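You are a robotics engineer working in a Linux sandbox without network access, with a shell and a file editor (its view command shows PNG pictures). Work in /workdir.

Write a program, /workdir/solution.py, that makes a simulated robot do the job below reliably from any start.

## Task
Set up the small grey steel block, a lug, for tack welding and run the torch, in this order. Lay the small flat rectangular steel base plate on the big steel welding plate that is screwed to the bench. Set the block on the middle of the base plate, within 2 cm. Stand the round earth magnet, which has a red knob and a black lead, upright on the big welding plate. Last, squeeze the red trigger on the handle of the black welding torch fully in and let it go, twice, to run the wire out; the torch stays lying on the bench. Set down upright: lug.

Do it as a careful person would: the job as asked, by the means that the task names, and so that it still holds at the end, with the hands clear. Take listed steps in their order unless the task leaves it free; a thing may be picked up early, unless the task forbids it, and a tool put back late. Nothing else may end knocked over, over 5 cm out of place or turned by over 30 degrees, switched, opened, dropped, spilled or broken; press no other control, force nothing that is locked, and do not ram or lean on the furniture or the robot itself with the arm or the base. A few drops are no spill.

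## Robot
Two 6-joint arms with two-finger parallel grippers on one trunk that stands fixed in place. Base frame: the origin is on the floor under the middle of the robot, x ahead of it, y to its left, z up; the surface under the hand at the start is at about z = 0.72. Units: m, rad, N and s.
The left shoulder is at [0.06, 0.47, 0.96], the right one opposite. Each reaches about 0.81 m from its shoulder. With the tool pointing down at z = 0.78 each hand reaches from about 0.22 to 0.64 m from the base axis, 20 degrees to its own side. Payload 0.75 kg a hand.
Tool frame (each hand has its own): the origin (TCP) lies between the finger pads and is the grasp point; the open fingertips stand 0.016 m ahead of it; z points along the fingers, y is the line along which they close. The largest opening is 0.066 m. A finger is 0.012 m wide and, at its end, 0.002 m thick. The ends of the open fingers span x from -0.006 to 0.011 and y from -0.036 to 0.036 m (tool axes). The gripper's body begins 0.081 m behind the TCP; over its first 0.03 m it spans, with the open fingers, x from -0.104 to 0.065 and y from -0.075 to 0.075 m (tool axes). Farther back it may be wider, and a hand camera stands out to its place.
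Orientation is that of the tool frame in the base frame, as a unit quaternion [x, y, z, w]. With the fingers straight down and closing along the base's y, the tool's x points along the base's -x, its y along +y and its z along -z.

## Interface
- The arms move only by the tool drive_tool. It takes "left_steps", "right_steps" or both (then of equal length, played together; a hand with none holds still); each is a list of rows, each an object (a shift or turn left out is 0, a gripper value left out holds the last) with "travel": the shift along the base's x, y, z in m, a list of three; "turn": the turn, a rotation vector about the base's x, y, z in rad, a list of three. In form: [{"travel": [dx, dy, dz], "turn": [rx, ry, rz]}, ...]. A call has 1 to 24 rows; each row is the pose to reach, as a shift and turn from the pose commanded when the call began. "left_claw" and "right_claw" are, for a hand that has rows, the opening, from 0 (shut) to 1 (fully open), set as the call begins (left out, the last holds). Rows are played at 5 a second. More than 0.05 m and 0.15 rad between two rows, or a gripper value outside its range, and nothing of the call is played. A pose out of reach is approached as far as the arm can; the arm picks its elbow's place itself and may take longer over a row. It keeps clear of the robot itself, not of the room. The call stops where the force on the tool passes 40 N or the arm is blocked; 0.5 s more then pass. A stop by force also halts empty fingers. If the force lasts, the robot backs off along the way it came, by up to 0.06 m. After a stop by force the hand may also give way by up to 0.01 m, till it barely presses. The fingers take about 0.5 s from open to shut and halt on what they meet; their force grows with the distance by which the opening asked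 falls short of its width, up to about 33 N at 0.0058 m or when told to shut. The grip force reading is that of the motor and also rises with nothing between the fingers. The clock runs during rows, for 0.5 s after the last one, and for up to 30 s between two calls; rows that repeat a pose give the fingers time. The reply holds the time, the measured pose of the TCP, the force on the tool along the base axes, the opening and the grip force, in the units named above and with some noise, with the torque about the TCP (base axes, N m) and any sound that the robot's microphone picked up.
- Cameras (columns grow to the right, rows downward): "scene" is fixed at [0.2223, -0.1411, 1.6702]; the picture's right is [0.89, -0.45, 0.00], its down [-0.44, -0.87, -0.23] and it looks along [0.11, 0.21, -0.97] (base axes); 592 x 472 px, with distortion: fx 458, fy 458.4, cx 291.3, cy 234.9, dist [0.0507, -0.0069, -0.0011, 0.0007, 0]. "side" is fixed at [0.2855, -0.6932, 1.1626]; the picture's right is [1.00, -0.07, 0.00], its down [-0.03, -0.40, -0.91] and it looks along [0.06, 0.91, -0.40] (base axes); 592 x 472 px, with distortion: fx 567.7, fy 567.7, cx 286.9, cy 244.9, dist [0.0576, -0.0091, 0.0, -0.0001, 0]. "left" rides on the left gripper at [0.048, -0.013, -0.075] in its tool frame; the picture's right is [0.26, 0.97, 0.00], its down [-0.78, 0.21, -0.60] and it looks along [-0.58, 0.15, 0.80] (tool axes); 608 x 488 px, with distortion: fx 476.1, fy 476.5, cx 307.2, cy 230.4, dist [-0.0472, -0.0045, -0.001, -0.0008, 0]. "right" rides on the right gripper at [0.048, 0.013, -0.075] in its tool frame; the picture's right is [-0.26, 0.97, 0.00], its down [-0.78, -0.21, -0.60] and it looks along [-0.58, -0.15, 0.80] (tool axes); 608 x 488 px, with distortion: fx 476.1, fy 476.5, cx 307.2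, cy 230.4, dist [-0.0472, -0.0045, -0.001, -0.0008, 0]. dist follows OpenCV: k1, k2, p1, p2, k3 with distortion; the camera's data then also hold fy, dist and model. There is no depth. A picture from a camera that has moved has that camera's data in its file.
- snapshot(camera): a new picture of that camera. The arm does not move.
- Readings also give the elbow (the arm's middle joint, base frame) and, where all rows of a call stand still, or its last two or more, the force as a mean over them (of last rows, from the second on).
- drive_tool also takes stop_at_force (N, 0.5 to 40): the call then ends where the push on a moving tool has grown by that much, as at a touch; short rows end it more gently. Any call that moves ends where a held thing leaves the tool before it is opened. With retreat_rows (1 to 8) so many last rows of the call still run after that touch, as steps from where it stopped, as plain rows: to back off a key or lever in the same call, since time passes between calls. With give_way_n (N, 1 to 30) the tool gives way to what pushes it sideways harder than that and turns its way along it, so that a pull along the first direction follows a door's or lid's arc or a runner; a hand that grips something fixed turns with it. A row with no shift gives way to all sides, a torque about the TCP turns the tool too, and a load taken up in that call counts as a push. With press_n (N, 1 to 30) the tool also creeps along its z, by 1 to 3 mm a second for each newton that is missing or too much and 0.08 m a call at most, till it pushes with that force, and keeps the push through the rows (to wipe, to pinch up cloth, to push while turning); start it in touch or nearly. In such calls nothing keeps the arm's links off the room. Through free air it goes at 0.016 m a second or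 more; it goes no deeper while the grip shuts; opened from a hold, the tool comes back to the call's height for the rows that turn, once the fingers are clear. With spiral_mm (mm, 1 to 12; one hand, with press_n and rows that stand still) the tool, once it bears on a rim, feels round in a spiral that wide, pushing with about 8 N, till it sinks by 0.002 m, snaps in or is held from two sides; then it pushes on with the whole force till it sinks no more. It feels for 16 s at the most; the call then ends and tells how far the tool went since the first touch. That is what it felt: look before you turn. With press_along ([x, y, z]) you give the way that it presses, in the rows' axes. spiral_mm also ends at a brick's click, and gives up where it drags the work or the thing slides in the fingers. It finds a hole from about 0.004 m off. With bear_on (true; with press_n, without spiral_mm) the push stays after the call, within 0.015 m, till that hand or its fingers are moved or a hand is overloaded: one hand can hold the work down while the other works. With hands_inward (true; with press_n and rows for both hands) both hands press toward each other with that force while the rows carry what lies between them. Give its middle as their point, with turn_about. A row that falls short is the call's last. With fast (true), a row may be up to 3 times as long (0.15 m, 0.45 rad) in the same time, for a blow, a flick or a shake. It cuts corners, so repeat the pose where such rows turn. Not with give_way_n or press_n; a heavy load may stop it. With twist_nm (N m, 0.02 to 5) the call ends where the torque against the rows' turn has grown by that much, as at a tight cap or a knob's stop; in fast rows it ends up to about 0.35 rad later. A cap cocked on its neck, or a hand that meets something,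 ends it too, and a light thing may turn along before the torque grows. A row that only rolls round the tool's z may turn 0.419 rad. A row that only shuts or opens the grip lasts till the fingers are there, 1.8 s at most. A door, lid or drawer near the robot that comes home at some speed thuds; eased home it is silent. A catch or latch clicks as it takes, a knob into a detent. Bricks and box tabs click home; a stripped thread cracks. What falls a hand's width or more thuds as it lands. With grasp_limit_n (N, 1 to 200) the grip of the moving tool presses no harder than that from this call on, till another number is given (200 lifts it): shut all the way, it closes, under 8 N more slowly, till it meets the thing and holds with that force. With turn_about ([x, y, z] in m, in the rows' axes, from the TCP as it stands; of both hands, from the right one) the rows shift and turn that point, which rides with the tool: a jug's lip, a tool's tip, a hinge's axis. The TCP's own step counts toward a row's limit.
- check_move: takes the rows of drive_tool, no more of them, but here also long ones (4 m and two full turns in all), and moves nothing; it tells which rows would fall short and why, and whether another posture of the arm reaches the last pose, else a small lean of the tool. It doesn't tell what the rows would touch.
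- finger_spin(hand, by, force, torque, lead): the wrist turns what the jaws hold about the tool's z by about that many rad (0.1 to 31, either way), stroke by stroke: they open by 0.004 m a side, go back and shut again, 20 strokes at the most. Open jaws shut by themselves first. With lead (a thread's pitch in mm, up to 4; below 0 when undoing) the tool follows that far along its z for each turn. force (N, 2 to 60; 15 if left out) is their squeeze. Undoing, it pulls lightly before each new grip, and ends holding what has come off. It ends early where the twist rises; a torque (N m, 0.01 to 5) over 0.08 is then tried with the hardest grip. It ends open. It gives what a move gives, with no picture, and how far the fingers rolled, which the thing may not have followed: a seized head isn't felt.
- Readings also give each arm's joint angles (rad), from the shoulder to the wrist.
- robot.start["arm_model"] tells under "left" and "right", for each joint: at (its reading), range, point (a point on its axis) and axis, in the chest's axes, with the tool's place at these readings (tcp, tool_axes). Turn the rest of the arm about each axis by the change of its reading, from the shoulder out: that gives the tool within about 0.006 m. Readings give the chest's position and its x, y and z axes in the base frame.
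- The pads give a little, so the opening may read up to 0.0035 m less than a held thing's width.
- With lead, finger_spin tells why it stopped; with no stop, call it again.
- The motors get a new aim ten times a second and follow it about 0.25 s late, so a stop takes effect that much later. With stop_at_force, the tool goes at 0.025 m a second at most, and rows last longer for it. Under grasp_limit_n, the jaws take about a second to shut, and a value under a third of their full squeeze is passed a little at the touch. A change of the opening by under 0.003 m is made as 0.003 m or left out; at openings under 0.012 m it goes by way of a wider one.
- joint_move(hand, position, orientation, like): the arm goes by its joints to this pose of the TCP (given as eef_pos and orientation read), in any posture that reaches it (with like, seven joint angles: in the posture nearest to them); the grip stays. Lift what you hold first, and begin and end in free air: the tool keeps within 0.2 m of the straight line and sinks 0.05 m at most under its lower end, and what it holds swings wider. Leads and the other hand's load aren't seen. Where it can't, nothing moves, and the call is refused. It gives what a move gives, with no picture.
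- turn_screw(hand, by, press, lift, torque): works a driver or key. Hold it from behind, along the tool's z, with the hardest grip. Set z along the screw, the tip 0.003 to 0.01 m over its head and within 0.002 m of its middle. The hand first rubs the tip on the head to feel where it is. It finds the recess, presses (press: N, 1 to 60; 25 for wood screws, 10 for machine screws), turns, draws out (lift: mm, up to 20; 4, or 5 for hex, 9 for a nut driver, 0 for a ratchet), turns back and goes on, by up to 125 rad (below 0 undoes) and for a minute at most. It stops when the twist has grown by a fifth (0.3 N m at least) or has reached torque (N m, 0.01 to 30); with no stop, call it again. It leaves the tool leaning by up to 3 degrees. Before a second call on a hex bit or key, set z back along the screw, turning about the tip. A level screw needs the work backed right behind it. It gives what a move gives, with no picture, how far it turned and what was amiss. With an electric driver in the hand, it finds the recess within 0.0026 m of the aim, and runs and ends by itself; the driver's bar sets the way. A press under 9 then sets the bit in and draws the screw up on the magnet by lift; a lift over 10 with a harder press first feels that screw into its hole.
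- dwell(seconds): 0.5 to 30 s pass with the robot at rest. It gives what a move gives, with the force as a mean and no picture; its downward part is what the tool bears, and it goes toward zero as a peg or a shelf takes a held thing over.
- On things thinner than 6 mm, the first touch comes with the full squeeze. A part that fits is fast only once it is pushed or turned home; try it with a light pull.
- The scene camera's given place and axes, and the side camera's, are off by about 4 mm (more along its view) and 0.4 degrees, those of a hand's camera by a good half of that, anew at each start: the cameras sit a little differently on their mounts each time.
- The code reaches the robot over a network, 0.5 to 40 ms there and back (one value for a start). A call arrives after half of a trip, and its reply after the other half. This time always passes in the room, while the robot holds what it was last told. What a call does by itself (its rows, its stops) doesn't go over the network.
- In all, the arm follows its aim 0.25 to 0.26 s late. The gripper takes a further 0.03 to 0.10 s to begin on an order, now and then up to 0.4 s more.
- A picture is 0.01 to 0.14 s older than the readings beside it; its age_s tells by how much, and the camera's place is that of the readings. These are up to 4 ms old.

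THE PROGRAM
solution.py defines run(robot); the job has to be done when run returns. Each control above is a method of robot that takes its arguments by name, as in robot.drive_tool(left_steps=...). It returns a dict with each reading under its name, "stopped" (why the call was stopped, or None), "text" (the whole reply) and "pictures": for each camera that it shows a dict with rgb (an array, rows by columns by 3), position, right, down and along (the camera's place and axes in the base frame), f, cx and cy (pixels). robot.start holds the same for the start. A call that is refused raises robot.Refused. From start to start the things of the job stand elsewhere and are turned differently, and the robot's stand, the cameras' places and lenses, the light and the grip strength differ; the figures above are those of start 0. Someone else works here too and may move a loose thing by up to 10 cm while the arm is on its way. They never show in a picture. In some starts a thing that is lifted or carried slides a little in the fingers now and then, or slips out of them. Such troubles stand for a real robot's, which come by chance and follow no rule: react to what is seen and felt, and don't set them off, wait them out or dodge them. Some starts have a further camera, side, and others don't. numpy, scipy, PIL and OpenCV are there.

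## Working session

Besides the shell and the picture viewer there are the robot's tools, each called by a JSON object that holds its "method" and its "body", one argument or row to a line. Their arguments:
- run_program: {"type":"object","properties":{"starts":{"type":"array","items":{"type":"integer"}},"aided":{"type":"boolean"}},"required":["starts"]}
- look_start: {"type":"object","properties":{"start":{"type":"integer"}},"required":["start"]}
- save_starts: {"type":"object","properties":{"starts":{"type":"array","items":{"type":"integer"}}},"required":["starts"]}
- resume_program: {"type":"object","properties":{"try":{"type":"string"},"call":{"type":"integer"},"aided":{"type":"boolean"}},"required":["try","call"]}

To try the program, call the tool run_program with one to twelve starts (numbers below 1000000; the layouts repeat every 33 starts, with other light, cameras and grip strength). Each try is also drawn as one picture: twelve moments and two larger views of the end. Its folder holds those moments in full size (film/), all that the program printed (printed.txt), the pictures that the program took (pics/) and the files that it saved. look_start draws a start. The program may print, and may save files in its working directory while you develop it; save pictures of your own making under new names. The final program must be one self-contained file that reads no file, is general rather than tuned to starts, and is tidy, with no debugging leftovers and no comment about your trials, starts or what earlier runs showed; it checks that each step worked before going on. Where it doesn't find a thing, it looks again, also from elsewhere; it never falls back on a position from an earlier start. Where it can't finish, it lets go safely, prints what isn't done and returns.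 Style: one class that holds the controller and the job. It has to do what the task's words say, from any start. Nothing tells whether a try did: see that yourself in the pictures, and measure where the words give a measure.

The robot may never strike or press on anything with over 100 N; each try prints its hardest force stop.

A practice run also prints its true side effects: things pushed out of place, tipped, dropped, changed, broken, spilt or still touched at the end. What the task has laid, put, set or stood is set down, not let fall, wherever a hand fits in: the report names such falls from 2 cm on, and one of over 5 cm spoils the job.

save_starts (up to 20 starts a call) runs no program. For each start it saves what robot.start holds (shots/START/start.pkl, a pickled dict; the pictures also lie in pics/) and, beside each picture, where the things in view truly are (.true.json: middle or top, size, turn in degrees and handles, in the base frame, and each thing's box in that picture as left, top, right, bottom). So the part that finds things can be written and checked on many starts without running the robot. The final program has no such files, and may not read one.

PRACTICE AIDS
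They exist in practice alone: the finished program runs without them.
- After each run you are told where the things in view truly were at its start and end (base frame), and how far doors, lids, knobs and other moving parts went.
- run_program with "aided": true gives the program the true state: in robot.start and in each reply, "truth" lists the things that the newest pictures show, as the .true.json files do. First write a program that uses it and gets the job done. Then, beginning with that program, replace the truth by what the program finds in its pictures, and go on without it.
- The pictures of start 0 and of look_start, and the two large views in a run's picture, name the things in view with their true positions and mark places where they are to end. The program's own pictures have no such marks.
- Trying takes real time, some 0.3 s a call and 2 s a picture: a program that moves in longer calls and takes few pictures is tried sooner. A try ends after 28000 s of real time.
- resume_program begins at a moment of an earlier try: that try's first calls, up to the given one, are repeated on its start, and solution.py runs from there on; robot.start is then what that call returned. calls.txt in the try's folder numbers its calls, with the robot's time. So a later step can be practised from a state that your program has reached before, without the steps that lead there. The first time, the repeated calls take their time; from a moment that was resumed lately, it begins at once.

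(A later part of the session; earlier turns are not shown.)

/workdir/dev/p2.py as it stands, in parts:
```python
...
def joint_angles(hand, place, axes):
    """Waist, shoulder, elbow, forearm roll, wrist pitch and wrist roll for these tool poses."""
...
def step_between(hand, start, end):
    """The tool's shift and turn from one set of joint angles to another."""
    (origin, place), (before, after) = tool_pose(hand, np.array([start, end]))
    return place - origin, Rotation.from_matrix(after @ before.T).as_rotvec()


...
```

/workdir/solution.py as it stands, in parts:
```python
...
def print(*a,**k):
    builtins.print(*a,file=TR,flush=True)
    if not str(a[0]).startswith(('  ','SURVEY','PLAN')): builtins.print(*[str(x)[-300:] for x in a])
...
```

```bash
cd /workdir/dev; cat p1.py p1b.py dbg0.py tr.py ed.py; ls /workdir /workdir/dev; ls /workdir/*/ | head -80
```

```text
"""Set up a lug for tack welding and run the torch, with a two-armed robot.

The scene camera gives the rough places of things; the hand cameras guide every grasp.
A hand's pose is written (x, y, z, yaw, lean): yaw turns the hand about the vertical, and
lean tips the fingers forward about the line along which they close.
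"""
import itertools
from types import SimpleNamespace

import cv2
import numpy as np
from scipy.spatial.transform import Rotation

BENCH_Z = 0.72
UP = np.array([0.0, 0.0, 1.0])

# Sizes of the things (length, width, height).
WELDING_PLATE = (0.40, 0.30, 0.012)
BASE_PLATE = (0.10, 0.06, 0.008)
LUG = (0.04, 0.02, 0.03)
LUG_FALLEN = ((0.04, 0.03, 0.02), (0.03, 0.02, 0.04))   # on its side, and on its end
MAGNET = (0.05, 0.05, 0.046)
TORCH_HANDLE = (0.055, 0.042, 0.03)   # the part of the handle that bears the trigger
PLATE_Z = BENCH_Z + WELDING_PLATE[2]

# The gripper, in the tool frame.
OPENING = 0.066
FINGER_OUTLINE = np.array([[0.0165, 0.0481, -0.020], [0.0091, 0.0331, 0.016],
                           [-0.0013, 0.0330, 0.016], [-0.0133, 0.0361, -0.020]])
FINGER_ROOT = np.array([[0.027, 0.063, -0.05], [0.027, 0.037, -0.05], [-0.024, 0.037, -0.05]])


# ---------------------------------------------------------------- geometry

def about(axis, angle):
    """Rotation matrices about the x (0), y (1) or z (2) axis; angle may be an array."""
    angle = np.asarray(angle, float)
    i, j = (axis + 1) % 3, (axis + 2) % 3
    out = np.zeros(angle.shape + (3, 3))
    out[..., axis, axis] = 1
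    out[..., i, i] = out[..., j, j] = np.cos(angle)
    out[..., j, i] = np.sin(angle)
    out[..., i, j] = -np.sin(angle)
    return out


def rotation(vector):
    return Rotation.from_rotvec(vector).as_matrix()


def wrap(angle, period=2 * np.pi):
    return (angle + period / 2) % period - period / 2


def thing_at(xy, z, yaw, size):
    """A thing whose foot has its middle at (xy, z) and whose length points along yaw."""
    return SimpleNamespace(foot=np.array([xy[0], xy[1], z], float), yaw=float(yaw), size=size)


def to_base(thing, points):
    return np.asarray(points, float) @ about(2, thing.yaw).T + thing.foot


def to_local(thing, points):
    return (np.asarray(points, float) - thing.foot) @ about(2, thing.yaw)


def corners(xs, ys, zs):
    return np.array([[x, y, z] for x in xs for y in ys for z in zs], float)


def top_face(size):
    return corners((-size[0] / 2, size[0] / 2), (-size[1] / 2, size[1] / 2), (size[2],))


def circles(*rings):
    """Points on level circles, each given as (radius, height)."""
    angle = np.linspace(0, 2 * np.pi, 36, endpoint=False)
    return np.vstack([np.c_[r * np.cos(angle), r * np.sin(angle), np.full(36, z)]
                      for r, z in rings])


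def on_steel(thing):
    return thing.foot[2] > BENCH_Z + 0.006


def coloured_parts(thing):
    """The convex, evenly coloured parts by which a thing is seen: (colour, points)."""
    size = thing.size
    if size == MAGNET:
        return [("red", circles((0.016, 0.030), (0.016, 0.042), (0.012, 0.046)))]
    if size == TORCH_HANDLE:
        return [("red", corners((-0.026, 0.026), (-0.0207, -0.0143), (0.012, 0.020))),
                ("teal", corners((-0.022, 0.028), (0.0, 0.010), (0.030,)))]
    return [("any" if on_steel(thing) else "steel", top_face(size))]


# ---------------------------------------------------------------- pictures

def make_view(picture):
    """A picture with its camera; `usable` marks the pixels that nothing known hides."""
    axes = np.array([picture["right"], picture["down"], picture["along"]], float).T
    rgb = np.asarray(picture["rgb"], np.float32)
    usable = np.zeros(rgb.shape[:2], np.uint8)
    usable[3:-3, 3:-3] = 1
    matrix = np.array([[picture["f"], 0, picture["cx"]],
                       [0, picture.get("fy", picture["f"]), picture["cy"]], [0, 0, 1]], float)
    return SimpleNamespace(rgb=rgb, usable=usable, matrix=matrix,
                           dist=np.array(picture.get("dist", [0] * 5), float),
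                           pos=np.array(picture["position"], float),
                           rot=Rotation.from_matrix(axes).as_matrix())


def project(view, points):
    """Pixels of points; those behind the camera land far outside the picture."""
    local = (np.asarray(points, float) - view.pos) @ view.rot
    depth = np.maximum(local[..., 2], 0.002)
    x, y = local[..., 0] / depth, local[..., 1] / depth
    k1, k2, p1, p2, k3 = view.dist
    r2 = x * x + y * y
    near = np.minimum(r2, 1.5)
    gain = 1 + near * (k1 + near * (k2 + near * k3))
    inside = r2 < 1.5
    xd = x * gain + inside * (2 * p1 * x * y + p2 * (r2 + 2 * x * x))
    yd = y * gain + inside * (p1 * (r2 + 2 * y * y) + 2 * p2 * x * y)
    pixels = np.stack([xd, yd], -1) * np.diag(view.matrix)[:2] + view.matrix[:2, 2]
    return np.where(local[..., 2:] > 0.002, pixels, pixels + 1e4 * (np.abs(pixels) < 1e3))


def on_level(view, pixels, z):
    """The points at height z that these pixels show."""
    flat = cv2.undistortPoints(np.asarray(pixels, float).reshape(-1, 1, 2), view.matrix, view.dist)
    rays = np.c_[flat.reshape(-1, 2), np.ones(len(flat))] @ view.rot.T
    return view.pos + rays * ((z - view.pos[2]) / np.minimum(rays[:, 2:], -1e-3))


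def sample(image, pixels):
    pixels = np.asarray(pixels, np.float32)
    return cv2.remap(image, pixels[..., 0], pixels[..., 1], cv2.INTER_LINEAR,
                     borderMode=cv2.BORDER_CONSTANT)


def hide(view, points, margin):
    """Mark the convex hull of these points as hidden, and `margin` pixels round it."""
    ahead = (points - view.pos) @ view.rot[:, 2] > 0.004
    if ahead.sum() >= 3:
        pixels = np.clip(project(view, points[ahead]), -8000, 8000)
        hull = cv2.convexHull(pixels.round().astype(np.int32))
        cv2.fillConvexPoly(view.usable, hull, 0)
        cv2.polylines(view.usable, [hull], True, 0, 2 * margin + 1)


def tint(view, colour):
    """How strongly each pixel has this colour, whatever the brightness of the light.

    Steel is more violet than the bench, and the small parts more so than the welding plate.
    """
    r, g, b = np.log(cv2.GaussianBlur(view.rgb, (0, 0), 1.0) + 6).transpose(2, 0, 1)
    if colour == "steel":
        return b + 0.5 * r - 1.5 * g
    if colour == "red":
        return r - g - np.maximum(g - b, 0) * 1.3
    return np.minimum(g, b) - r


def edge_image(view, colour):
    """An image that is higher on a part of this colour than round it, with unbiased edges."""
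    r, g, b = cv2.GaussianBlur(view.rgb, (0, 0), 1.0).transpose(2, 0, 1)
    if colour == "steel":
        ratio = (b + 6) / ((r + g) / 2 + 6)
        bench = np.percentile(ratio[(g > np.median(g)) & (r < 1.25 * g)], 30)
        return b - bench * (r + g) / 2
    if colour == "red":
        return r - 1.6 * g + 0.5 * b
    if colour == "teal":
        return (g + b) / 2 - r
    return -(r + g + b) / 3


def outline(view, points, closed=True):
    """Points along the outline of a convex part (or an open line), and their outward normals."""
    pixels = project(view, points)
    if closed:
        order = cv2.convexHull(pixels.astype(np.float32), returnPoints=False).ravel()
        pairs = zip(order, np.roll(order, -1))
    else:
        pairs = zip(range(len(points) - 1), range(1, len(points)))
    along, normals = [], []
    for i, j in pairs:
        side = pixels[j] - pixels[i]
        length = np.linalg.norm(side) + 1e-9
        normal = np.array([side[1], -side[0]]) / length
        normal *= np.sign(normal @ (pixels[i] - pixels.mean(0)))
        count = int(np.clip(length / 3, 1, 60))
        end = min(0.5, 4 / length)
        along += [points[i] + (points[j] - points[i]) * t for t in np.linspace(end, 1 - end, count)]
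        normals += [normal] * count
    return np.array(along), np.array(normals)


def moved_view(view, pivot, change):
    """The view with its camera shifted by change[:3] and turned about pivot by change[3:]."""
    turn = rotation(change[3:])
    return SimpleNamespace(**{**vars(view), "rot": turn @ view.rot,
                              "pos": pivot + change[:3] + turn @ (view.pos - pivot)})


def find_edges(view, image, pixels, normals, reach, either_way):
    """For each outline pixel: the distance along its normal to the best edge, and its strength."""
    steps = np.arange(-reach - 1, reach + 1.01, 0.5)
    line = pixels[:, None] + steps[:, None] * normals[:, None]
    tangent = normals[:, None, ::-1] * [1, -1]
    profile = sum(sample(image, line + k * tangent) for k in (-2, 0, 2)) / 3
    free = sample(view.usable, line) > 0
    fall = (profile[:, :-4] - profile[:, 4:]) * (free[:, :-4] & free[:, 4:])
    fall, steps = np.abs(fall) if either_way else fall, steps[2:-2]
    best = (fall * (1 - 0.3 * (steps / reach) ** 2))[:, 1:-1].argmax(1) + 1
    before, peak, after = (fall[np.arange(len(best)), best + k] for k in (-1, 0, 1))
    fine = np.clip(0.5 * (before - after) / np.minimum(before - 2 * peak + after, -1e-6), -1, 1)
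    return steps[best] + 0.5 * fine, peak, free[:, len(steps) // 2 + 2]


def fit_camera(view, parts, pivot, spread, reaches, closed=True):
    """Move the camera until the outlines of parts (colour, points) lie on edges of the picture.

    `spread` is the expected size of each of the six changes, `reaches` the search distances
    in pixels. Returns the change, and the share of the unhidden outline that lies on an edge.
    """
    images = {colour: edge_image(view, colour) for colour, _ in parts}
    change, share = np.zeros(6), 0.0
    for reach in reaches:
        now = moved_view(view, pivot, change)
        found = []
        for colour, shape in parts:
            points, normals = outline(now, shape, closed)
            pixels = project(now, points)
            offset, strength, seen = find_edges(view, images[colour], pixels, normals, reach,
                                                colour == "any")
            if seen.sum() >= 4:
                weight = np.clip(strength / max(np.percentile(strength[seen], 60), 1.0), 0, 1) ** 2
                goal = pixels + offset[:, None] * normals
                found.append(np.c_[points, normals, goal, weight][seen])
        if not found:
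            return change, 0.0
        points, normals, goal, weight = np.split(np.vstack(found), [3, 5, 7], axis=1)
        weight = weight[:, 0]

        def misses(trial):
            return ((project(moved_view(view, pivot, trial), points) - goal) * normals).sum(1)

        for width in np.array([0.6, 0.4, 0.25, 0.25]) * reach:
            miss = misses(change)
            slope = np.stack([misses(change + step) - miss for step in np.eye(6) * 1e-5], 1) / 1e-5
            trust = weight / (1 + (miss / width) ** 2) ** 2 * min(1, 30 / len(miss)) / width
            normal = slope.T * trust @ slope + np.diag(1 / spread ** 2)
            change = change - np.linalg.solve(normal, slope.T * trust @ miss + change / spread ** 2)
        share = np.mean((np.abs(misses(change)) < 1.5) & (weight > 0.08))
    return change, share


def sharpness(view):
    """How sharp a line runs through each pixel, up to 1; soft shadows do not count."""
    light = np.log(cv2.GaussianBlur(view.rgb.mean(2), (0, 0), 1.0) + 20)
    slope = np.hypot(*np.gradient(light - cv2.GaussianBlur(light, (0, 0), 3.0)))
    return np.minimum(slope / 0.012, 1)


def find_rectangles(view, like, radius, step, turns, by_lines=False):
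    """Places round a steel box, at its level, where its top may be, as (score, thing).

    The score, up to 1, tells how well the steel's tint falls across all four sides,
    or how well sharp lines run along them.
    """
    size, centre = like.size, to_base(like, [0, 0, like.size[2]])
    if by_lines:
        image, band, taps = sharpness(view) / 0.35, 3, ((-3, -0.5), (0, 1), (3, -0.5))
    else:
        image = tint(view, "steel") / (0.035 if on_steel(like) else 0.1)
        band = max(3, round(min(0.28 * size[1], 0.014) / step)) | 1
        taps = ((-(band + 1) / 2, 1), ((band + 1) / 2, -1))
    half = int((radius + 0.7 * size[0]) / step)
    axis = np.arange(-half, half + 1) * step
    grid = np.stack([*np.meshgrid(axis, axis), np.zeros((len(axis),) * 2)], -1)
    pixels = project(view, grid + centre)
    free = sample(np.float32(view.usable & (view.rgb.mean(2) > 16)), pixels)
    flat = np.dstack([sample(image, pixels) * free, free])
    long, short = size[0] / 2 / step, size[1] / 2 / step
    found = []
    for yaw in turns:
        warp = cv2.getRotationMatrix2D((half, half), np.degrees(yaw), 1)
        turned = cv2.warpAffine(flat, warp, flat.shape[:2])
        sides = []
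        for dim, (away, length) in enumerate([(short, long), (long, short)]):
            box = (int(1.7 * length) | 1, band)
            strip = cv2.blur(turned, box[::-1] if dim else box, borderType=cv2.BORDER_CONSTANT)
            mean = np.where(strip[..., 1] > 0.3, strip[..., 0] / (strip[..., 1] + 1e-6), np.nan)
            sides += [sum(weight * np.roll(mean, sign * round(away + offset), dim)
                          for offset, weight in taps) for sign in (-1, 1)]
        sides = np.clip(sides, -1, 0.9 + 0.1 * np.tanh(sides))
        seen = np.isfinite(sides).sum(0)
        score = (np.nan_to_num(sides).sum(0) / (0.5 * seen + 2)
                 + np.nan_to_num(sides, nan=1).min(0) * seen / 4) / 2
        score[(seen < 3) | (np.hypot(grid[..., 0], grid[..., 1]) > radius)] = 0
        peaks = (score == cv2.dilate(score, np.ones((9, 9)))) & (score > 0.25)
        for row, column in np.argwhere(peaks):
            xy = centre + about(2, yaw) @ grid[row, column]
            found.append((float(score[row, column]), thing_at(xy, like.foot[2], yaw, size)))
    return found


def find_patches(view, colour, least, z):
    """Patches of a colour, taken as lying at height z, as things of their apparent size."""
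    mask = ((tint(view, colour) > least) & (view.usable > 0)).astype(np.uint8)
    patches = []
    for contour in cv2.findContours(mask, cv2.RETR_EXTERNAL, cv2.CHAIN_APPROX_NONE)[0]:
        if len(contour) >= 8:
            flat = on_level(view, contour[:, 0], z)[:, :2]
            centre, (a, b), angle = cv2.minAreaRect((flat * 1000).astype(np.float32))
            yaw = np.radians(angle if a >= b else angle + 90)
            patches.append(thing_at(np.array(centre) / 1000, z, yaw,
                                    (max(a, b) / 1000, min(a, b) / 1000, 0)))
    return patches


def fit_thing(view, thing, pivot, spread, reaches):
    """Refine a thing's place. What tilt and height it seems to have is the camera's error.

    Returns the thing, that error (a turn about pivot and a rise), and the outline's share.
    """
    parts = [(colour, to_base(thing, points)) for colour, points in coloured_parts(thing)]
    change, share = fit_camera(view, parts, pivot, np.array(spread), reaches)
    turn = rotation(change[3:])
    swing = np.arctan2(turn[1, 0] - turn[0, 1], turn[0, 0] + turn[1, 1])
    xy = pivot + about(2, -swing) @ (thing.foot - pivot - change[:3] * [1, 1, 0])
    fitted = thing_at(xy, thing.foot[2], thing.yaw - swing, thing.size)
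    return fitted, about(2, -swing) @ turn, change[2], share


def likeliest(found, least):
    """Of pairs (score, thing), the thing with the best score; None if that is too low."""
    score, thing = max(found, key=lambda pair: pair[0], default=(0, None))
    return thing if score > least else None


def find_welding_plate(view):
    """The welding plate, with its y pointing away from the robot; None if it is not seen."""
    like = thing_at((0.55, 0), BENCH_Z, 0, WELDING_PLATE)
    plate = likeliest(find_rectangles(view, like, 0.6, 0.006, np.radians(np.arange(0, 180, 3))), 0.5)
    if plate is not None:
        spread = (0.02, 0.02, 0.005, 0.003, 0.003, 0.1)
        plate = fit_thing(view, plate, plate.foot, spread, (6, 4, 2.5))[0]
        plate.yaw += np.pi * (to_local(plate, np.zeros(3))[1] > 0)
    return plate


def find_things(view, size, level, centre, radius):
    """Where things of this size seem to stand at this level, as (score up to 1, thing)."""
    if size == MAGNET:
        return [(1.15 - np.linalg.norm(np.subtract(patch.size[:2], (0.035, 0.032))) / 0.04,
                 thing_at(patch.foot, level, 0, size))
                for patch in find_patches(view, "red", 0.5, level + 0.038)]
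    if size != TORCH_HANDLE:
        step, turn = (0.003, 7.5) if size == BASE_PLATE else (0.002, 15)
        return find_rectangles(view, thing_at(centre, level, 0, size), radius, step,
                               np.radians(np.arange(0, 180, turn)))
    found, teal = [], tint(view, "teal")
    for patch, flip in itertools.product(find_patches(view, "red", 0.5, level + 0.018), (0, np.pi)):
        torch = thing_at(patch.foot, level, patch.yaw + flip, size)
        torch.foot = to_base(torch, [0, 0.018, 0])
        label = to_base(torch, corners((-0.012, 0, 0.012), (0.001, 0.005, 0.009), (0.03,)))
        labelled = min(sample(teal, project(view, label[None])).mean() / 0.12, 1)
        misfit = np.linalg.norm(np.subtract(patch.size[:2], (0.05, 0.008))) / 0.06
        found.append((0.2 + labelled - misfit, torch))
    return found


def shows_by_lines(thing):
    """A lug that stands on steel has that steel's tint, and shows only by its edges."""
    return on_steel(thing) and thing.size in (LUG, *LUG_FALLEN)


def search_near(view, thing, radius):
    """The likeliest place of a thing within a radius of where it was, or None."""
    size = thing.size
    if size in (MAGNET, TORCH_HANDLE):
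        middle = to_base(thing, [0, 0, 0.036] if size == MAGNET else [0, -0.016, 0.02])
        found = []
        for patch in find_patches(view, "red", 0.5, middle[2]):
            ray = patch.foot - view.pos
            foot = thing.foot + view.pos + ray * (ray @ (middle - view.pos)) / (ray @ ray) - middle
            if np.linalg.norm(foot - thing.foot) < radius:
                found.append((patch.size[1], thing_at(foot, foot[2], thing.yaw, size)))
        return likeliest(found, 0)
    sizes, swing = ((BASE_PLATE,), 16) if size == BASE_PLATE else ((LUG, *LUG_FALLEN), 88)
    turns = thing.yaw + np.radians(np.arange(-swing, swing + 1, 4))
    found = [(score - 0.15 * (other != size), box) for other in sizes
             for score, box in find_rectangles(view, thing_at(thing.foot, thing.foot[2], 0, other),
                                               radius, 0.001, turns, shows_by_lines(thing))]
    return likeliest(found, 0.42 if on_steel(thing) else 0.25)


def closer_look(view, thing, pivot, radius):
    """The thing as a hand's camera shows it, with that camera's tilt and rise; None if not there."""
    level = thing.foot[2]
    if radius or shows_by_lines(thing):
        thing = search_near(view, thing, max(radius, 0.012))
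    if thing is None:
        return None
    spread = (0.01, 0.01, 0.006, 0.03, 0.03, 0.001 if thing.size == MAGNET else 0.1)
    reaches = (8, 4, 3) if shows_by_lines(thing) else (24, 12, 6, 3)
    thing, turn, rise, share = fit_thing(view, thing, pivot, spread, reaches)
    rise -= thing.foot[2] - level
    thing.foot[2] = level
    return (thing, turn, rise) if share > 0.5 else None


import pickle, time, traceback, builtins
TR=open('trace.txt','w')
def print(*a,**k):
    builtins.print(*a,file=TR,flush=True)
    if not str(a[0]).startswith(('  ','SURVEY','PLAN')): builtins.print(*[str(x)[-300:] for x in a])
np.set_printoptions(suppress=True, precision=1, linewidth=200)
LOG=[]; JL=[]
TN={BASE_PLATE:'steel base plate',LUG:'steel lug',MAGNET:'earth magnet',TORCH_HANDLE:'torch trigger'}
def fmt(t): return f'({t.foot[0]*1000:.1f},{t.foot[1]*1000:.1f},{t.foot[2]*1000:.0f}) {np.degrees(t.yaw):.1f}'
def fp(p): return f'({p[0]*1000:.1f},{p[1]*1000:.1f},{p[2]*1000:.1f}) {np.degrees(p[3]):.1f} {np.degrees(p[4]):.1f}'
def pack(view): return SimpleNamespace(**{**vars(view),'rgb':view.rgb.astype(np.uint8),'usable':view.usable.copy()})
class Spy:
    def __init__(s,robot): s.r=robot; s.start=robot.start; s.Refused=robot.Refused; s.T={}; s.n=0; s.up(robot.start)
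    def up(s,r):
        t=r.get('truth')
        if t:
            for x in (t['things'] if isinstance(t,dict) else t): s.T[x['name']]=x
        return r
    def __getattr__(s,k):
        def f(**kw):
            s.n+=1
            return s.up(getattr(s.r,k)(**kw))
        return f
_fit=fit_thing
def fit_thing(view,thing,pivot,spread,reaches,*a,**k):
    r=_fit(view,thing,pivot,spread,reaches,*a,**k); LAST['fit']=r
    return r
LAST={}
class Dbg(Job):
    def truth(self,kind):
        t=self.robot.T[TN[kind]]; c=np.array(t['centre'])
        if kind==TORCH_HANDLE:
            y=np.arctan2(t['axis'][1],t['axis'][0])-np.pi/2
            return thing_at(c+about(2,y)@[0,.016,0],BENCH_Z,y,kind)
        return thing_at(c,t['foot_top_z'][0],np.radians(t['yaw']),kind)
    def drive(self,hand,stops,**k):
        a=self.arms[hand]; q0,s0,f0=a.joints,a.side,a.friction
        try: super().drive(hand,stops,**k)
        finally:
            g=stops[-1]; JL.append(dict(hand=hand,q0=q0,s0=s0,f0=f0,s1=a.side,qg=joint_angles(hand,g[:3]-a.rise*UP,a.tilt.T@tool_axes(g)),qr=joint_angles(hand,*self.read_pose(hand)),touch=k.get('touching',False),n=self.robot.n))
            e=self.pose(hand)-stops[-1]
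            print(f"  #{self.robot.n} t{self.reading['clock']} {hand[0]} to {fp(stops[-1])} err {e[:3]*1000} {np.degrees(wrap(e[3:]))} F{np.round(self.reading[hand+'_contact_force'])} w{self.width(hand)*1000:.1f}",'touch' if k.get('touching') else a.friction[1:3]*1000)
    def set_fingers(self,hand,o,*a,**k):
        w=super().set_fingers(hand,o,*a,**k); print(f"  #{self.robot.n} fingers {o} w {w*1000:.1f} grip {self.reading[hand+'_grip_force']} at {fp(self.pose(hand))}",self.reading.get('heard')); return w
    def look(self,camera):
        v=super().look(camera)
        LOG.append(dict(n=self.robot.n,cam=camera,view=pack(v),T=dict(self.robot.T),things=dict(self.things),plate=self.plate,pose=self.true_pose(camera) if camera in HANDS else None))
        return v
    def sight(self,hand,thing,radius):
        LAST['fit']=None; r=super().sight(hand,thing,radius)
        LOG[-1].update(thing=thing,radius=radius); f=LAST['fit']; a=self.arms[hand]
        print(f"  #{self.robot.n} sight {thing.size} {fmt(thing)} ->",r and f"{fmt(r)} {r.size if r.size!=thing.size else ''}",f and f"share {f[3]:.2f}",f"tilt {np.degrees(Rotation.from_matrix(a.tilt).as_rotvec())} rise {a.rise*1000:.1f} mount {a.mount_share:.2f}")
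        return r
    def identify(self,kind,view,spot):
        r=super().identify(kind,view,spot); c=sorted(LAST['found'],key=lambda x:-x[0])
        b=[x for x in c if np.linalg.norm(x[1].foot-c[0][1].foot)>.03]
        print(f"SURVEY #{self.robot.n} {TN[kind]} {'' if spot is None else spot[:2]*1000}",r and fmt(r),f"{c[0][0] if c else 0:.2f}/{b[0][0] if b else 0:.2f}",b and fmt(b[0][1]))
        return r
    def lug_on(self,base):
        r=super().lug_on(base); print('SURVEY lug_on',r and (r.size,to_local(base,r.foot)[:2]*1000)); return r
    def transfer(self,kind,plan):
        print(f"PLAN {TN[kind]} {plan.hand} cost {plan.cost:.1f} turn {np.degrees(plan.turn):.0f} lean {np.degrees(plan.lean):.0f} goal {fmt(plan.goal)}")
        super().transfer(kind,plan)
    def drag(self,*a):
        print('DRAG'); super().drag(*a)
_lik=likeliest
def likeliest(found,least):
    LAST['found']=found; return _lik(found,least)
def run(robot):
    t0=time.time(); J=Dbg(Spy(robot))
    try: J.work()
    except Exception: print(traceback.format_exc())
    pickle.dump(LOG,open('log.pkl','wb')); print('real',round(time.time()-t0),'calls',J.robot.n,'clock',J.reading['clock'])
"""python tr.py RUN from to : compact trace"""
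import re,glob,sys
exec(''.join(open('/workdir/dev/'+f).read() for f in ('p1.py','p1b.py','p2.py')))
f=sorted(glob.glob(f'/workdir/runs/{sys.argv[1]}*/trace.txt'),key=len)[0]; L=open(f).read().split('\n')
def short(l):
    m=re.match(r'  #(\d+) t([\d.]+) (\w) to \(([^)]*)\) (\S+) (\S+) err \[([^]]*)\] \[([^]]*)\] F\[([^]]*)\] w(\S+) (.*)',l)
    if m:
        h='left' if m[3]=='l' else 'right'; g=np.r_[np.array(eval(m[4]))/1000,np.radians([float(m[5]),float(m[6])])]; e=np.array(m[7].split(),float)
        p=g+np.r_[e/1000,np.radians(np.array(m[8].split(),float))]; q=joint_angles(h,p[:3],tool_axes(p)); I=lambda v:','.join(f'{x:.0f}' for x in v)
        return f"{m[1]} {m[3]} {I(g[:3]*1000)} {I(np.degrees(g[3:]))} d{I(e)} F{I(np.array(m[9].split(),float))} e{q[2]:.2f} w{float(m[10]):.0f}"+(' T' if 'touch' in m[11] else '')
    l=re.sub(r'Setback: the \w+ hand stopped in (row \d+) \(\w+ hand\): (.{18}).*',r'!! \1 \2',l)
    l=re.sub(r'sight \([^)]*\)','sight',l); l=re.sub(r'(\d)\.\d(?=[,)])',r'\1',l); l=re.sub(r' mount.*| None$','',l)
    return re.sub(r' +',' ',l).strip()[:130]
if len(sys.argv)==2:
    n=0
    for i,l in enumerate(L):
        if l.startswith(('PLAN','DRAG')): print(short(l))
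        elif l.startswith('Setback'): print('   ',short(L[i-1]),short(l))
else:
    n=0
    for l in L:
        m=re.search(r'#(\d+)',l); n=int(m[1]) if m else n
        if int(sys.argv[2])<=n<=int(sys.argv[3]) and (len(sys.argv)>4 or not l.startswith('SURVEY')): print(short(l))
class Ed:
    def __init__(s,f): s.f=f; s.s=open(f).read()
    def rep(s,a,b):
        assert s.s.count(a)==1,(s.s.count(a),a); s.s=s.s.replace(a,b); s.save()
    def span(s,a,b,new):
        i=s.s.index(a); j=s.s.index(b,i); s.s=s.s[:i]+new+s.s[j:]; s.save()
    def save(s): open(s.f,'w').write(s.s)
/workdir:
dev
pics
runs
shots
solution.py
start0
view

/workdir/dev:
ba.py
ba2.py
ba_m.pkl
ba_out.pkl
common.py
dbg0.py
ed.py
fing.pkl
fing.py
grip.py
gt.py
kin.py
map0.npy
mont.py
old
old2
ov.py
p1.py
p1b.py
p2.py
p3.py
st2.py
stack.py
summ.py
summ2.py
t1.py
t10.py
t11.py
t12.py
t13.py
t14.py
t15.py
t16.py
t17.py
t18.py
t19.py
t2.py
t20.py
t21.py
t22.py
t23.py
t24.py
t25.py
t26.py
t27.py
t28.py
t29.py
t3.py
t30.py
t31.py
t4.py
t5.py
t6.py
t7.py
t8.py
t9.py
tr.py
/workdir/dev/:
ba.py
ba2.py
ba_m.pkl
ba_out.pkl
common.py
dbg0.py
ed.py
fing.pkl
fing.py
grip.py
gt.py
kin.py
map0.npy
mont.py
old
old2
ov.py
p1.py
p1b.py
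p2.py
p3.py
st2.py
stack.py
summ.py
summ2.py
t1.py
t10.py
t11.py
t12.py
t13.py
t14.py
t15.py
t16.py
t17.py
t18.py
t19.py
t2.py
t20.py
t21.py
t22.py
t23.py
t24.py
t25.py
t26.py
t27.py
t28.py
t29.py
t3.py
t30.py
t31.py
t4.py
t5.py
t6.py
t7.py
t8.py
t9.py
tr.py

/workdir/pics/:

/workdir/runs/:
003_start0
004_start0
005_start1
006_start2
006_start28
006_start30
006_start7
007_start12
007_start16
007_start2
007_start22
007_start30
007_start8
008_start16
009_start8
010_start8
011_start13
011_start16
```

```bash
cd /workdir/dev; ls /workdir/runs; for r in 012_start2 012_start6 012_start16 012_start0; do echo == $r; python tr.py $r; done
```

```text
003_start0
004_start0
005_start1
006_start2
006_start28
006_start30
006_start7
007_start12
007_start16
007_start2
007_start22
007_start30
007_start8
008_start16
009_start8
010_start8
011_start13
011_start16
011_start17
011_start2
011_start21
011_start3
012_start0
012_start16
012_start2
012_start21
012_start3
012_start6
== 012_start2
PLAN steel base plate left cost 0.9 turn 0 lean -10 goal (579,312,732) 130.0
    #9 sight (272,9,720) 67.3 -> None share 0.15 tilt [ 0.9 -0.6 0. ] rise 1.6 Setback: the hand does not see the thing as it was.
PLAN steel base plate left cost 2.7 turn 0 lean -10 goal (579,312,732) 130.0
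PLAN steel lug left cost 2.4 turn 270 lean 10 goal (566,316,740) 50.0
PLAN earth magnet right cost 9.8 turn 20 lean 50 goal (370,10,720) 0.0
    #82 sight (654,-105,720) 0.0 -> None share 0.45 tilt [ 0.6 -0.1 0. ] rise -8.5 Setback: the hand does not see the thing as it was.
PLAN earth magnet right cost 11.2 turn 10 lean 50 goal (370,10,720) 10.0
    105 r 368,9,808 20,50 d276,-114,-21 F-15,-12,2 e0.84 w30 !! row 5 the force on the t
PLAN earth magnet right cost 11.4 turn 10 lean 50 goal (400,40,720) 10.0
    141 r 398,39,808 20,50 d235,-131,-24 F-15,-14,2 e0.84 w30 !! row 9 the force on the t
PLAN earth magnet right cost 11.5 turn 10 lean 50 goal (370,-20,720) 0.0
    177 r 368,-20,808 10,50 d263,-76,-21 F-13,-11,2 e0.88 w30 !! row 15 the force on the t
PLAN earth magnet right cost 11.5 turn 10 lean 50 goal (400,10,720) 10.0
    212 r 398,9,808 20,50 d231,-107,-28 F-12,-11,1 e0.88 w31 !! row 10 the force on the t
PLAN earth magnet right cost 11.3 turn 10 lean 50 goal (370,40,720) 10.0
    247 r 368,39,808 20,50 d277,-148,-32 F-12,-9,2 e0.84 w30 !! row 5 the force on the t
PLAN earth magnet right cost 11.0 turn 10 lean 50 goal (340,-20,720) 90.0
    282 r 653,-117,950 10,50 d-7,-6,-175 F1,-2,-1 e0.87 w32 !! row 3 the force on the t
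    286 r 653,-117,764 10,50 d-4,-1,35 F4,2,-1 e0.86 w31 T !! row 3 the force on the t
    289 r 649,-118,825 8,49 d-5,0,-18 F19,20,-21 e0.88 w32 Setback: something is in the way of the right hand.
    290 r 643,-118,831 8,48 d-0,-0,-25 F-2,-2,-1 e0.87 w31 !! row 5 the force on the t
    293 r 643,-118,831 8,47 d-4,-1,-15 F8,11,-17 e0.87 w32 Setback: something is in the way of the right hand.
    295 r 639,-119,841 7,46 d5,2,-11 F6,4,0 e0.84 w31 !! row 3 the force on the t
    313 r 639,-119,750 7,46 d0,3,26 F-1,-0,3 e0.87 w31 T Setback: nothing was there to bear the hand.
PLAN earth magnet right cost 10.2 turn 10 lean 50 goal (340,-20,720) 90.0
    344 r 650,-121,953 10,50 d-7,-4,-154 F-8,-6,-1 e0.90 w30 !! row 12 the force on the t
    347 r 643,-126,824 10,46 d-4,1,-14 F10,10,-20 e0.91 w30 Setback: something is in the way of the right hand.
    348 r 639,-125,836 10,45 d-1,-0,-25 F-2,-0,-2 e0.91 w30 !! row 5 the force on the t
    351 r 638,-125,835 10,44 d-4,-2,-16 F-4,-4,-1 e0.92 w30 !! row 10 the force on the t
    354 r 635,-127,844 10,43 d-3,-1,-14 F18,16,-16 e0.91 w30 Setback: something is in the way of the right hand.
    356 r 631,-128,856 10,42 d4,3,-9 F-1,-1,-1 e0.87 w30 !! row 3 the force on the t
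== 012_start6
PLAN steel base plate left cost -0.1 turn 180 lean 0 goal (486,312,732) 120.0
PLAN steel lug left cost 0.2 turn 180 lean -10 goal (486,311,740) 170.0
PLAN earth magnet left cost 5.3 turn 300 lean 50 goal (458,112,732) -20.0
    63 l 458,114,805 280,50 d115,-136,-17 F-19,16,1 e0.72 w29 !! row 5 the force on the t
PLAN earth magnet left cost 5.2 turn 300 lean 50 goal (518,112,732) -20.0
    #89 sight (560,-29,720) 0.0 -> None share 0.29 tilt [-1.8 -1. 0. ] rise -3.6 Setback: the hand does not see the thing as it was.
PLAN earth magnet left cost 5.9 turn 330 lean 50 goal (488,112,732) -330.0
    #104 sight (585,-14,720) 0.0 -> None share 0.47 tilt [-1.6 -0.8 0. ] rise -7.0 Setback: the hand does not see the thing as it was.
PLAN earth magnet left cost 7.4 turn 340 lean 50 goal (488,112,732) -340.0
    126 l 486,112,805 0,50 d93,-121,-17 F-2,3,0 e0.68 w31 !! row 5 the force on the t
PLAN earth magnet left cost 7.5 turn 300 lean 50 goal (518,112,732) -20.0
    159 l 518,114,805 280,50 d53,-140,-13 F-14,10,1 e0.71 w28 !! row 5 the force on the t
PLAN earth magnet left cost 7.5 turn 330 lean 50 goal (548,112,732) -330.0
    #185 sight (584,-18,720) 0.0 -> None share 0.47 tilt [-1.7 -0.8 0. ] rise -6.7 Setback: the hand does not see the thing as it was.
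PLAN earth magnet left cost 8.3 turn 300 lean 50 goal (547,142,732) -10.0
    205 l 547,145,805 290,50 d22,-163,-20 F-18,14,2 e0.76 w29 !! row 11 the force on the t
PLAN earth magnet left cost 7.4 turn 300 lean 50 goal (487,142,732) -20.0
    237 l 488,144,805 280,50 d82,-179,11 F-12,10,1 e0.72 w0 !! row 4 the held thing lef
PLAN earth magnet left cost 8.5 turn 300 lean 50 goal (457,172,732) -10.0
    266 l 570,-23,791 -60,50 d2,1,-3 F-5,4,0 e0.73 w0 !! row 5 the held thing lef
PLAN earth magnet left cost 8.1 turn 300 lean 50 goal (457,172,732) -10.0
    291 l 567,-24,792 -60,50 d0,1,-10 F-2,2,2 e0.74 w0 !! row 13 the held thing lef
PLAN earth magnet left cost 6.8 turn 300 lean 50 goal (457,172,732) -10.0
== 012_start16
PLAN steel base plate left cost 0.8 turn 0 lean -10 goal (591,334,732) 140.0
PLAN steel lug left cost 0.6 turn 180 lean 10 goal (594,331,740) 150.0
PLAN earth magnet right cost 8.1 turn 10 lean 40 goal (370,10,720) 0.0
    73 r 369,10,793 10,40 d247,-131,3 F-11,-7,-0 e0.94 w28 !! row 5 the force on the t
    77 r 626,-124,804 10,41 d2,1,23 F6,7,2 e0.92 w0 !! row 4 the held thing lef
PLAN earth magnet right cost 8.5 turn 10 lean 40 goal (340,-20,720) 0.0
PLAN earth magnet left cost 2.0 turn 300 lean 30 goal (561,164,732) 0.0
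== 012_start0
PLAN steel base plate left cost -0.2 turn 180 lean 0 goal (492,315,732) 100.0
PLAN steel lug left cost 0.1 turn 180 lean 0 goal (496,318,740) 150.0
PLAN earth magnet right cost 8.6 turn 0 lean 50 goal (461,115,732) 40.0
    62 r 559,-96,792 -0,50 d-3,-4,-15 F10,10,-25 e1.13 w31 Setback: something is in the way of the right hand.
    63 r 556,-99,803 -1,49 d-1,-0,-27 F1,1,-2 e1.14 w31 !! row 6 the force on the t
    66 r 555,-100,800 -0,48 d-7,-3,-19 F-5,3,-25 e1.15 w31 Setback: something is in the way of the right hand.
    67 r 548,-102,806 -2,46 d-1,-0,-27 F-0,0,-2 e1.16 w31 !! row 6 the force on the t
    70 r 547,-102,804 -1,46 d-4,-3,-16 F-5,-2,-28 e1.17 w31 Setback: something is in the way of the right hand.
    71 r 543,-105,813 -2,44 d-1,-0,-27 F0,0,-1 e1.17 w31 !! row 3 the force on the t
    74 r 542,-105,811 -2,44 d-5,-1,-12 F-13,-9,-22 e1.18 w31 Setback: something is in the way of the right hand.
    75 r 537,-106,825 -3,42 d-2,-2,-26 F4,3,-3 e1.21 w31 !! row 5 the arm was blocke
    78 r 535,-108,824 -1,42 d-4,-1,-10 F-10,-8,-21 e1.20 w31 Setback: something is in the way of the right hand.
    80 r 531,-109,839 -2,40 d-3,-2,-25 F-8,-10,-1 e1.21 w31 !! row 2 the force on the t
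    83 r 528,-111,839 -1,39 d-3,-0,-9 F15,21,-20 e1.21 w31 Setback: something is in the way of the right hand.
    84 r 526,-111,855 -2,38 d-0,-1,-26 F1,1,-1 e1.21 w31 !! row 3 the force on the t
    87 r 525,-113,854 -2,38 d-4,-1,-19 F8,12,-32 e1.20 w31 Setback: something is in the way of the right hand.
    88 r 521,-113,861 -2,36 d-0,-0,-27 F-2,-3,-3 e1.21 w31 !! row 2 the force on the t
    91 r 521,-113,859 -2,36 d-4,-2,-22 F-4,-6,-1 e1.20 w31 !! row 3 the force on the t
    109 r 521,-113,768 -2,36 d-2,0,13 F-9,-9,5 e1.23 w31 T Setback: nothing was there to bear the hand.
    126 r 516,-116,771 -2,34 d-0,-0,15 F-6,-5,4 e1.23 w31 T Setback: nothing was there to bear the hand.
PLAN earth magnet right cost 6.3 turn 10 lean 50 goal (461,115,732) 30.0
    160 r 460,114,779 40,50 d2,1,10 F-4,-5,1 e0.75 w31 T !! row 9 the force on the t
    163 r 462,115,814 40,51 d0,-4,-19 F6,9,-3 e0.75 w31 !! row 5 the force on the t
    165 r 462,111,821 40,49 d2,-11,-27 F6,10,-1 e0.77 w30 !! row 6 the force on the t
    168 r 464,100,818 39,46 d-2,-4,-19 F-7,-15,-1 e0.78 w30 !! row 5 the force on the t
```

View /workdir/start0/pics/000_scene.png

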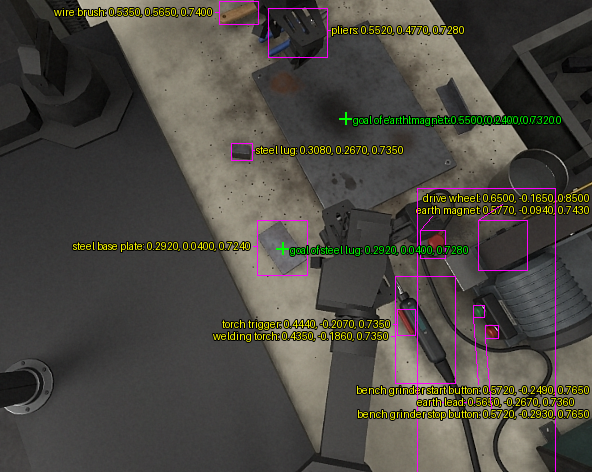

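```bash
cd /workdir/dev; python tr.py 012_start2 92 112; grep -m2 "stopped in" /workdir/runs/012_start2/trace.txt | cut -c1-400; sed -n 100,108p /workdir/runs/012_start2/calls.txt | cut -c1-300; ls /workdir/runs/012_start2; python tr.py 012_start6 55 68
```

```text
93 l 0,210,970 -103,0 d6,1,10 F-2,-14,2 e1.95 w66
94 r 545,-109,798 10,50 d-4,-2,-7 F-9,-9,8 e1.36 w66
#95 sight (626,-94,720) 0.0 -> (650,-107,720) 0.0 share 0.66 tilt [ 1. -0.1 0. ] rise -5.6
97 r 613,-114,793 10,50 d2,0,-4 F-3,-2,6 e1.06 w66
#98 sight (650,-107,720) 0.0 -> (650,-107,720) 0.0 share 0.86 tilt [ 1.5 -1.8 0. ] rise 0.1
99 r 622,-112,785 10,50 d-2,1,-0 F-6,-4,6 e1.01 w66
101 r 649,-107,763 10,50 d0,-1,-1 F-6,-3,6 e0.81 w66
#102 fingers 0.0 w 29.9 grip 25.6 at (649,-107,762) 10.0 50.3
103 r 649,-108,792 10,50 d-5,-5,-24 F13,11,-11 e0.85 w30
104 r 649,-108,792 10,50 d1,2,-1 F-7,-6,-8 e0.82 w30
105 r 368,9,808 20,50 d276,-114,-21 F-15,-12,2 e0.84 w30
!! row 5 the force on the t
106 r 644,-104,812 10,50 d-1,-3,-20 F4,2,-9 e0.85 w30
107 r 644,-104,812 10,50 d1,0,1 F18,13,-10 e0.85 w30
108 r 649,-108,797 10,50 d2,3,17 F-9,-6,2 e0.85 w30
110 r 649,-108,766 10,50 d-1,0,2 F3,2,1 e0.83 w30 T
111 r 649,-108,761 10,50 d-1,0,4 F-3,-2,3 e0.83 w30 T
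112 r 649,-108,756 10,50 d-1,1,6 F3,5,4 e0.83 w30 T
Setback: the right hand stopped in row 5 (right hand): the force on the tool passed its limit at 40 N (the readings are from after the stop); the commanded pose is now the measured one.
Setback: the right hand stopped in row 9 (right hand): the force on the tool passed its limit at 40 N (the readings are from after the stop); the commanded pose is now the measured one.
100 291.9 s drive_tool
101 294.0 s drive_tool
102 295.5 s drive_tool
103 300.3 s drive_tool
104 304.2 s drive_tool
105 305.7 s drive_tool
106 309.6 s drive_tool
107 313.6 s drive_tool
108 315.9 s drive_tool
calls.txt
film
film.png
log.pkl
pics
printed.txt
solution.py
trace.txt
55 l 546,8,793 300,50 d-1,-0,-3 F-7,5,4 e1.03 w66
#56 sight (564,-25,720) 0.0 -> (571,-25,720) 0.0 share 0.87 tilt [-3.2 -1.7 0. ] rise 4.0
57 l 557,-1,785 300,50 d-0,-0,1 F-7,5,5 e0.93 w66
59 l 571,-24,763 300,50 d0,0,0 F-1,3,4 e0.70 w66
#60 fingers 0.0 w 28.7 grip 33.3 at (571,-22,762) -59.7 49.9
61 l 572,-23,793 -60,50 d-4,3,-23 F14,-12,-11 e0.72 w29
62 l 572,-23,793 -60,50 d2,-0,-5 F7,-5,-10 e0.71 w29
63 l 458,114,805 280,50 d115,-136,-17 F-19,16,1 e0.72 w29
!! row 5 the force on the t
64 l 573,-22,813 -60,50 d-4,3,-23 F5,-4,-9 e0.73 w29
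65 l 573,-22,813 -60,50 d2,-3,1 F14,-12,-9 e0.71 w29
66 l 572,-23,798 -60,50 d2,-2,14 F7,-5,-1 e0.73 w29
68 l 572,-23,767 -60,50 d-2,1,4 F-9,6,4 e0.74 w29 T
```

```bash
cd /workdir/dev; cat > ex_base.py <<'EOF'

np.set_printoptions(suppress=True, precision=1, linewidth=200)
class X:
    def __init__(s,robot,hand):
        s.r,s.h,s.R=robot,hand,robot.start; s.o=s.q(); s.o0=s.o.copy()
    def rp(s): return np.array(s.R[s.h+'_eef_pos']),Rotation.from_quat(s.R[s.h+'_orientation']).as_matrix()
    def q(s): return joint_angles(s.h,*s.rp())
    def tau(s):
        q=s.q(); J=np.array([np.r_[step_between(s.h,q,q+d)] for d in np.eye(6)*1e-6])/1e-6
        return -J@np.r_[s.R[s.h+'_contact_force'],s.R[s.h+'_ft_torque']]
    def go(s,orders,label='',**kw):
        rows=[dict(zip(('travel','turn'),[list(map(float,v)) for v in step_between(s.h,s.o,o)])) for o in orders]
        q0=s.q(); s.R=s.r.drive_tool(**{s.h+'_steps':rows},**kw); s.o=np.array(orders[-1])
        st=s.R['stopped']
        print(f"{label} q2 {s.q()[2]:.3f} z {s.rp()[0][2]*1000:.0f} dq {(s.q()-q0)[[1,2,4]]*1000} lag {(s.o-s.q())[[1,2,4]]*1000} tau {s.tau()[[0,1,2,4]]} F {np.array(s.R[s.h+'_contact_force'])} w{s.R[s.h+'_width']*1000:.0f}",st and st[:60] or '')
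        if st: s.o=s.q()
        return st
    def step(s,d,n=1,rest=1,label='',**kw):
        D=np.zeros(6); D[[1,2,4]]=d
        return s.go([s.o+D*min(k+1,n)/n for k in range(n+rest)],label,**kw)
EOF
cat > ex1.py <<'EOF'
def run(robot):
    x=X(robot,'right'); x.step((0,0,0),label='start')
    for k in range(7): x.step((-0.015,0,0),label='sh up')
    for k in range(4): x.step((0.005,0,0),label='sh rel')
    for k in range(5): x.step((0,0.004,0),label='el')
    for k in range(3): x.step((-0.012,0,0),label='sh up')
    for k in range(2): x.step((0,0.004,0),label='el')
    for k in range(2): x.step((-0.012,0.012,0),n=3,label='both slow')
    for k in range(2): x.step((-0.012,0.012,0),n=1,label='both fast')
EOF
cat p1.py p1b.py p2.py ex_base.py ex1.py > ../solution.py
```

```text
(no output)
```

{"method": "resume_program", "body": {
  "try": "012_start2",
  "call": 102
}}

```text
start 2: the program ran to its end; ended at 321 s after 26 calls; force stops 1, the hardest at 40 N; side effects: earth magnet is still touched; picture: runs/013_start2/film.png
truly, at the start (base frame, m): steel base plate middle [0.274, 0.011, 0.724], turned 63.0 degrees; welding plate top [0.65, 0.24, 0.732], turned -90.0 degrees; steel lug middle [0.475, 0.136, 0.735], turned -140.0 degrees; steel base plate top top [0.274, 0.011, 0.728], turned 63.0 degrees; earth magnet middle [0.639, -0.097, 0.743], turned -10.0 degrees; torch trigger middle [0.544, -0.206, 0.735], slid to -0.0 (shut 0.0, open 0.005); welding torch middle [0.535, -0.186, 0.735], turned -90.0 degrees; bench grinder start button middle [0.672, -0.249, 0.765], slid to -0.0 (shut 0.0, open 0.005); drive wheel middle [0.75, -0.165, 0.85], turned to 0.0 degrees (shut 0.0, open 360.0); earth lead middle [0.648, -0.276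, 0.731]; bench grinder stop button middle [0.672, -0.293, 0.765], slid to -0.0 (shut 0.0, open 0.005)
truly, at the end (base frame, m): steel base plate middle [0.577, 0.31, 0.736], turned 125.0 degrees; welding plate top [0.65, 0.24, 0.732], turned -90.0 degrees; steel lug middle [0.582, 0.313, 0.755], turned -134.0 degrees; steel base plate top top [0.577, 0.31, 0.74], turned 125.0 degrees; earth magnet middle [0.633, -0.108, 0.751], turned -8.0 degrees; torch trigger middle [0.544, -0.206, 0.735], slid to -0.0 (shut 0.0, open 0.005); welding torch middle [0.535, -0.186, 0.735], turned -90.0 degrees; bench grinder start button middle [0.672, -0.249, 0.765], slid to -0.0 (shut 0.0, open 0.005); drive wheel middle [0.75, -0.165, 0.85], turned to 0.0 degrees (shut 0.0, open 360.0); earth lead middle [0.645, -0.279, 0.733]; bench grinder stop button middle [0.672, -0.293, 0.765], slid to -0.0 (shut 0.0, open 0.005); quench pot middle [0.885, -0.075, 0.773], turned -90.0 degrees; angle iron offcut middle [0.875, 0.15, 0.735], turned -96.0 degrees
truly, parts that move: torch trigger slides from 0 (shut) to 5 (open) mm: -0 at the start, -0 to -0 on the way, -0 at the end; bench grinder start button slides from 0 (shut) to 5 (open) mm: -0 at the start, -0 to -0 on the way, -0 at the end; drive wheel turns from 0 (shut) to 360 (open) degrees: 0 at the start, 0 to 0 on the way, 0 at the end; bench grinder stop button slides from 0 (shut) to 5 (open) mm: -0 at the start, -0 to -0 on the way, -0 at the end; bench scale tare button slides from 0 (shut) to 2 (open) mm: -0 at the start, -0 to -0 on the way, -0 at the end; welder power switch turns from 0 (shut) to 90 (open) degrees: 90 at the start, 90 to 90 on the way, 90 at the end
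q [-9.   1.5 -2.6] lag [-64.7  -1.2   0.1] tau [-1.1 -8.2 -4.   0.1] F [  2.3   3.  -13.1] w30 
sh up q2 0.778 z 778 dq [-15.   -0.9   5.2] lag [-64.7  -0.2  -5.1] tau [-2.  -6.8 -1.2  1.4] F [ 12.3  11.2 -14. ] w30 
sh up q2 0.775 z 784 dq [-7.2 -2.3  1.3] lag [-72.5   2.1  -6.4] tau [-1.8 -8.4 -1.5  1.8] F [ 16.   12.7 -17.3] w30 
sh rel q2 0.777 z 786 dq [-3.6  1.5 -0.1] lag [-63.9   0.5  -6.3] tau [-2.2 -7.1 -0.9  2. ] F [ 14.7  12.4 -15.4] w30 
sh rel q2 0.780 z 786 dq [-1.3  2.8  0.7] lag [-57.6  -2.2  -7. ] tau [-1.8 -7.  -1.3  1.6] F [ 12.7  10.6 -14.4] w30 
sh rel q2 0.784 z 786 dq [-0.9  4.4 -6.9] lag [-51.8  -6.7  -0.1] tau [-2.8 -6.  -0.2  1.8] F [ 14.6  14.2 -13.4] w30 
sh rel q2 0.782 z 786 dq [-0.3 -1.8  5.3] lag [-46.5  -4.9  -5.3] tau [-0.6 -4.8 -1.5  0.5] F [ 5.9  4.6 -8.8] w30 
el q2 0.782 z 786 dq [-0.7 -0.6 -0.7] lag [-45.8  -0.2  -4.6] tau [-0.1 -5.7 -2.6  0.1] F [ 3.5  2.2 -9.4] w30 
el q2 0.786 z 786 dq [-1.6  4.2 -2.7] lag [-44.2  -0.5  -1.9] tau [-1.4 -4.4  0.   1.5] F [ 11.8   9.6 -10.2] w30 
el q2 0.792 z 784 dq [-0.1  6.2 -1.8] lag [-44.   -2.7  -0.2] tau [-1.7 -3.6  1.3  1.9] F [ 15.8  13.  -10.1] w30 
el q2 0.791 z 783 dq [ 0.4 -0.9  1.7] lag [-44.4   2.2  -1.9] tau [-1.8 -5.  -0.3  1.7] F [ 11.5   9.8 -11.4] w30 
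el q2 0.795 z 782 dq [-0.4  3.6  2.3] lag [-44.    2.6  -4.2] tau [-1.9 -3.6  1.1  2. ] F [ 14.5  12.2 -10. ] w30 
sh up q2 0.798 z 782 dq [-1.   3.3 -3.4] lag [-55.   -0.7  -0.8] tau [-2.7 -5.3  0.3  2.1] F [ 14.6  13.7 -12.8] w30 
sh up q2 0.798 z 782 dq [-1.7  0.2  3.8] lag [-65.3  -0.9  -4.6] tau [-0.7 -8.3 -3.4  0.5] F [  6.1   4.4 -14.2] w30 
sh up q2 0.797 z 786 dq [-4.3 -0.9 -3.5] lag [-73.1  -0.   -1.1] tau [-2.4 -9.7 -1.9  1.9] F [ 16.5  14.1 -19.5] w30 
el q2 0.804 z 784 dq [-0.7  6.6 -1.4] lag [-72.4  -2.6   0.3] tau [-2.9 -8.1  0.8  3. ] F [ 25.5  21.  -19.9] w30 
el q2 0.804 z 784 dq [-0.6  0.2  4.9] lag [-71.8   1.2  -4.7] tau [-2.4 -8.7 -0.8  2.6] F [ 19.1  15.3 -19.2] w30 
both slow q2 0.810 z 782 dq [-1.8  5.7  2.4] lag [-82.    7.5  -7.1] tau [ 1.  -0.4 -1.5 -0.8] F [-5.4 -5.3  1. ] w30 stopped in row 4 (right hand): the force on the tool passed 
both slow q2 0.819 z 779 dq [-0.6  9.3 -0. ] lag [-11.4   2.7   0. ] tau [-0.9 -0.9  1.5  1.4] F [ 9.   7.  -4.5] w30 
both fast q2 0.827 z 774 dq [1.4 8.2 1.7] lag [-24.8   6.4  -1.6] tau [-0.6 -2.8  1.3  1.8] F [13.4  8.9 -8.7] w30 
both fast q2 0.842 z 770 dq [-1.6 14.3  0.1] lag [-35.2   4.1  -1.7] tau [-1.5 -4.3  1.4  2.4] F [ 17.2  12.9 -12.5] w30
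```

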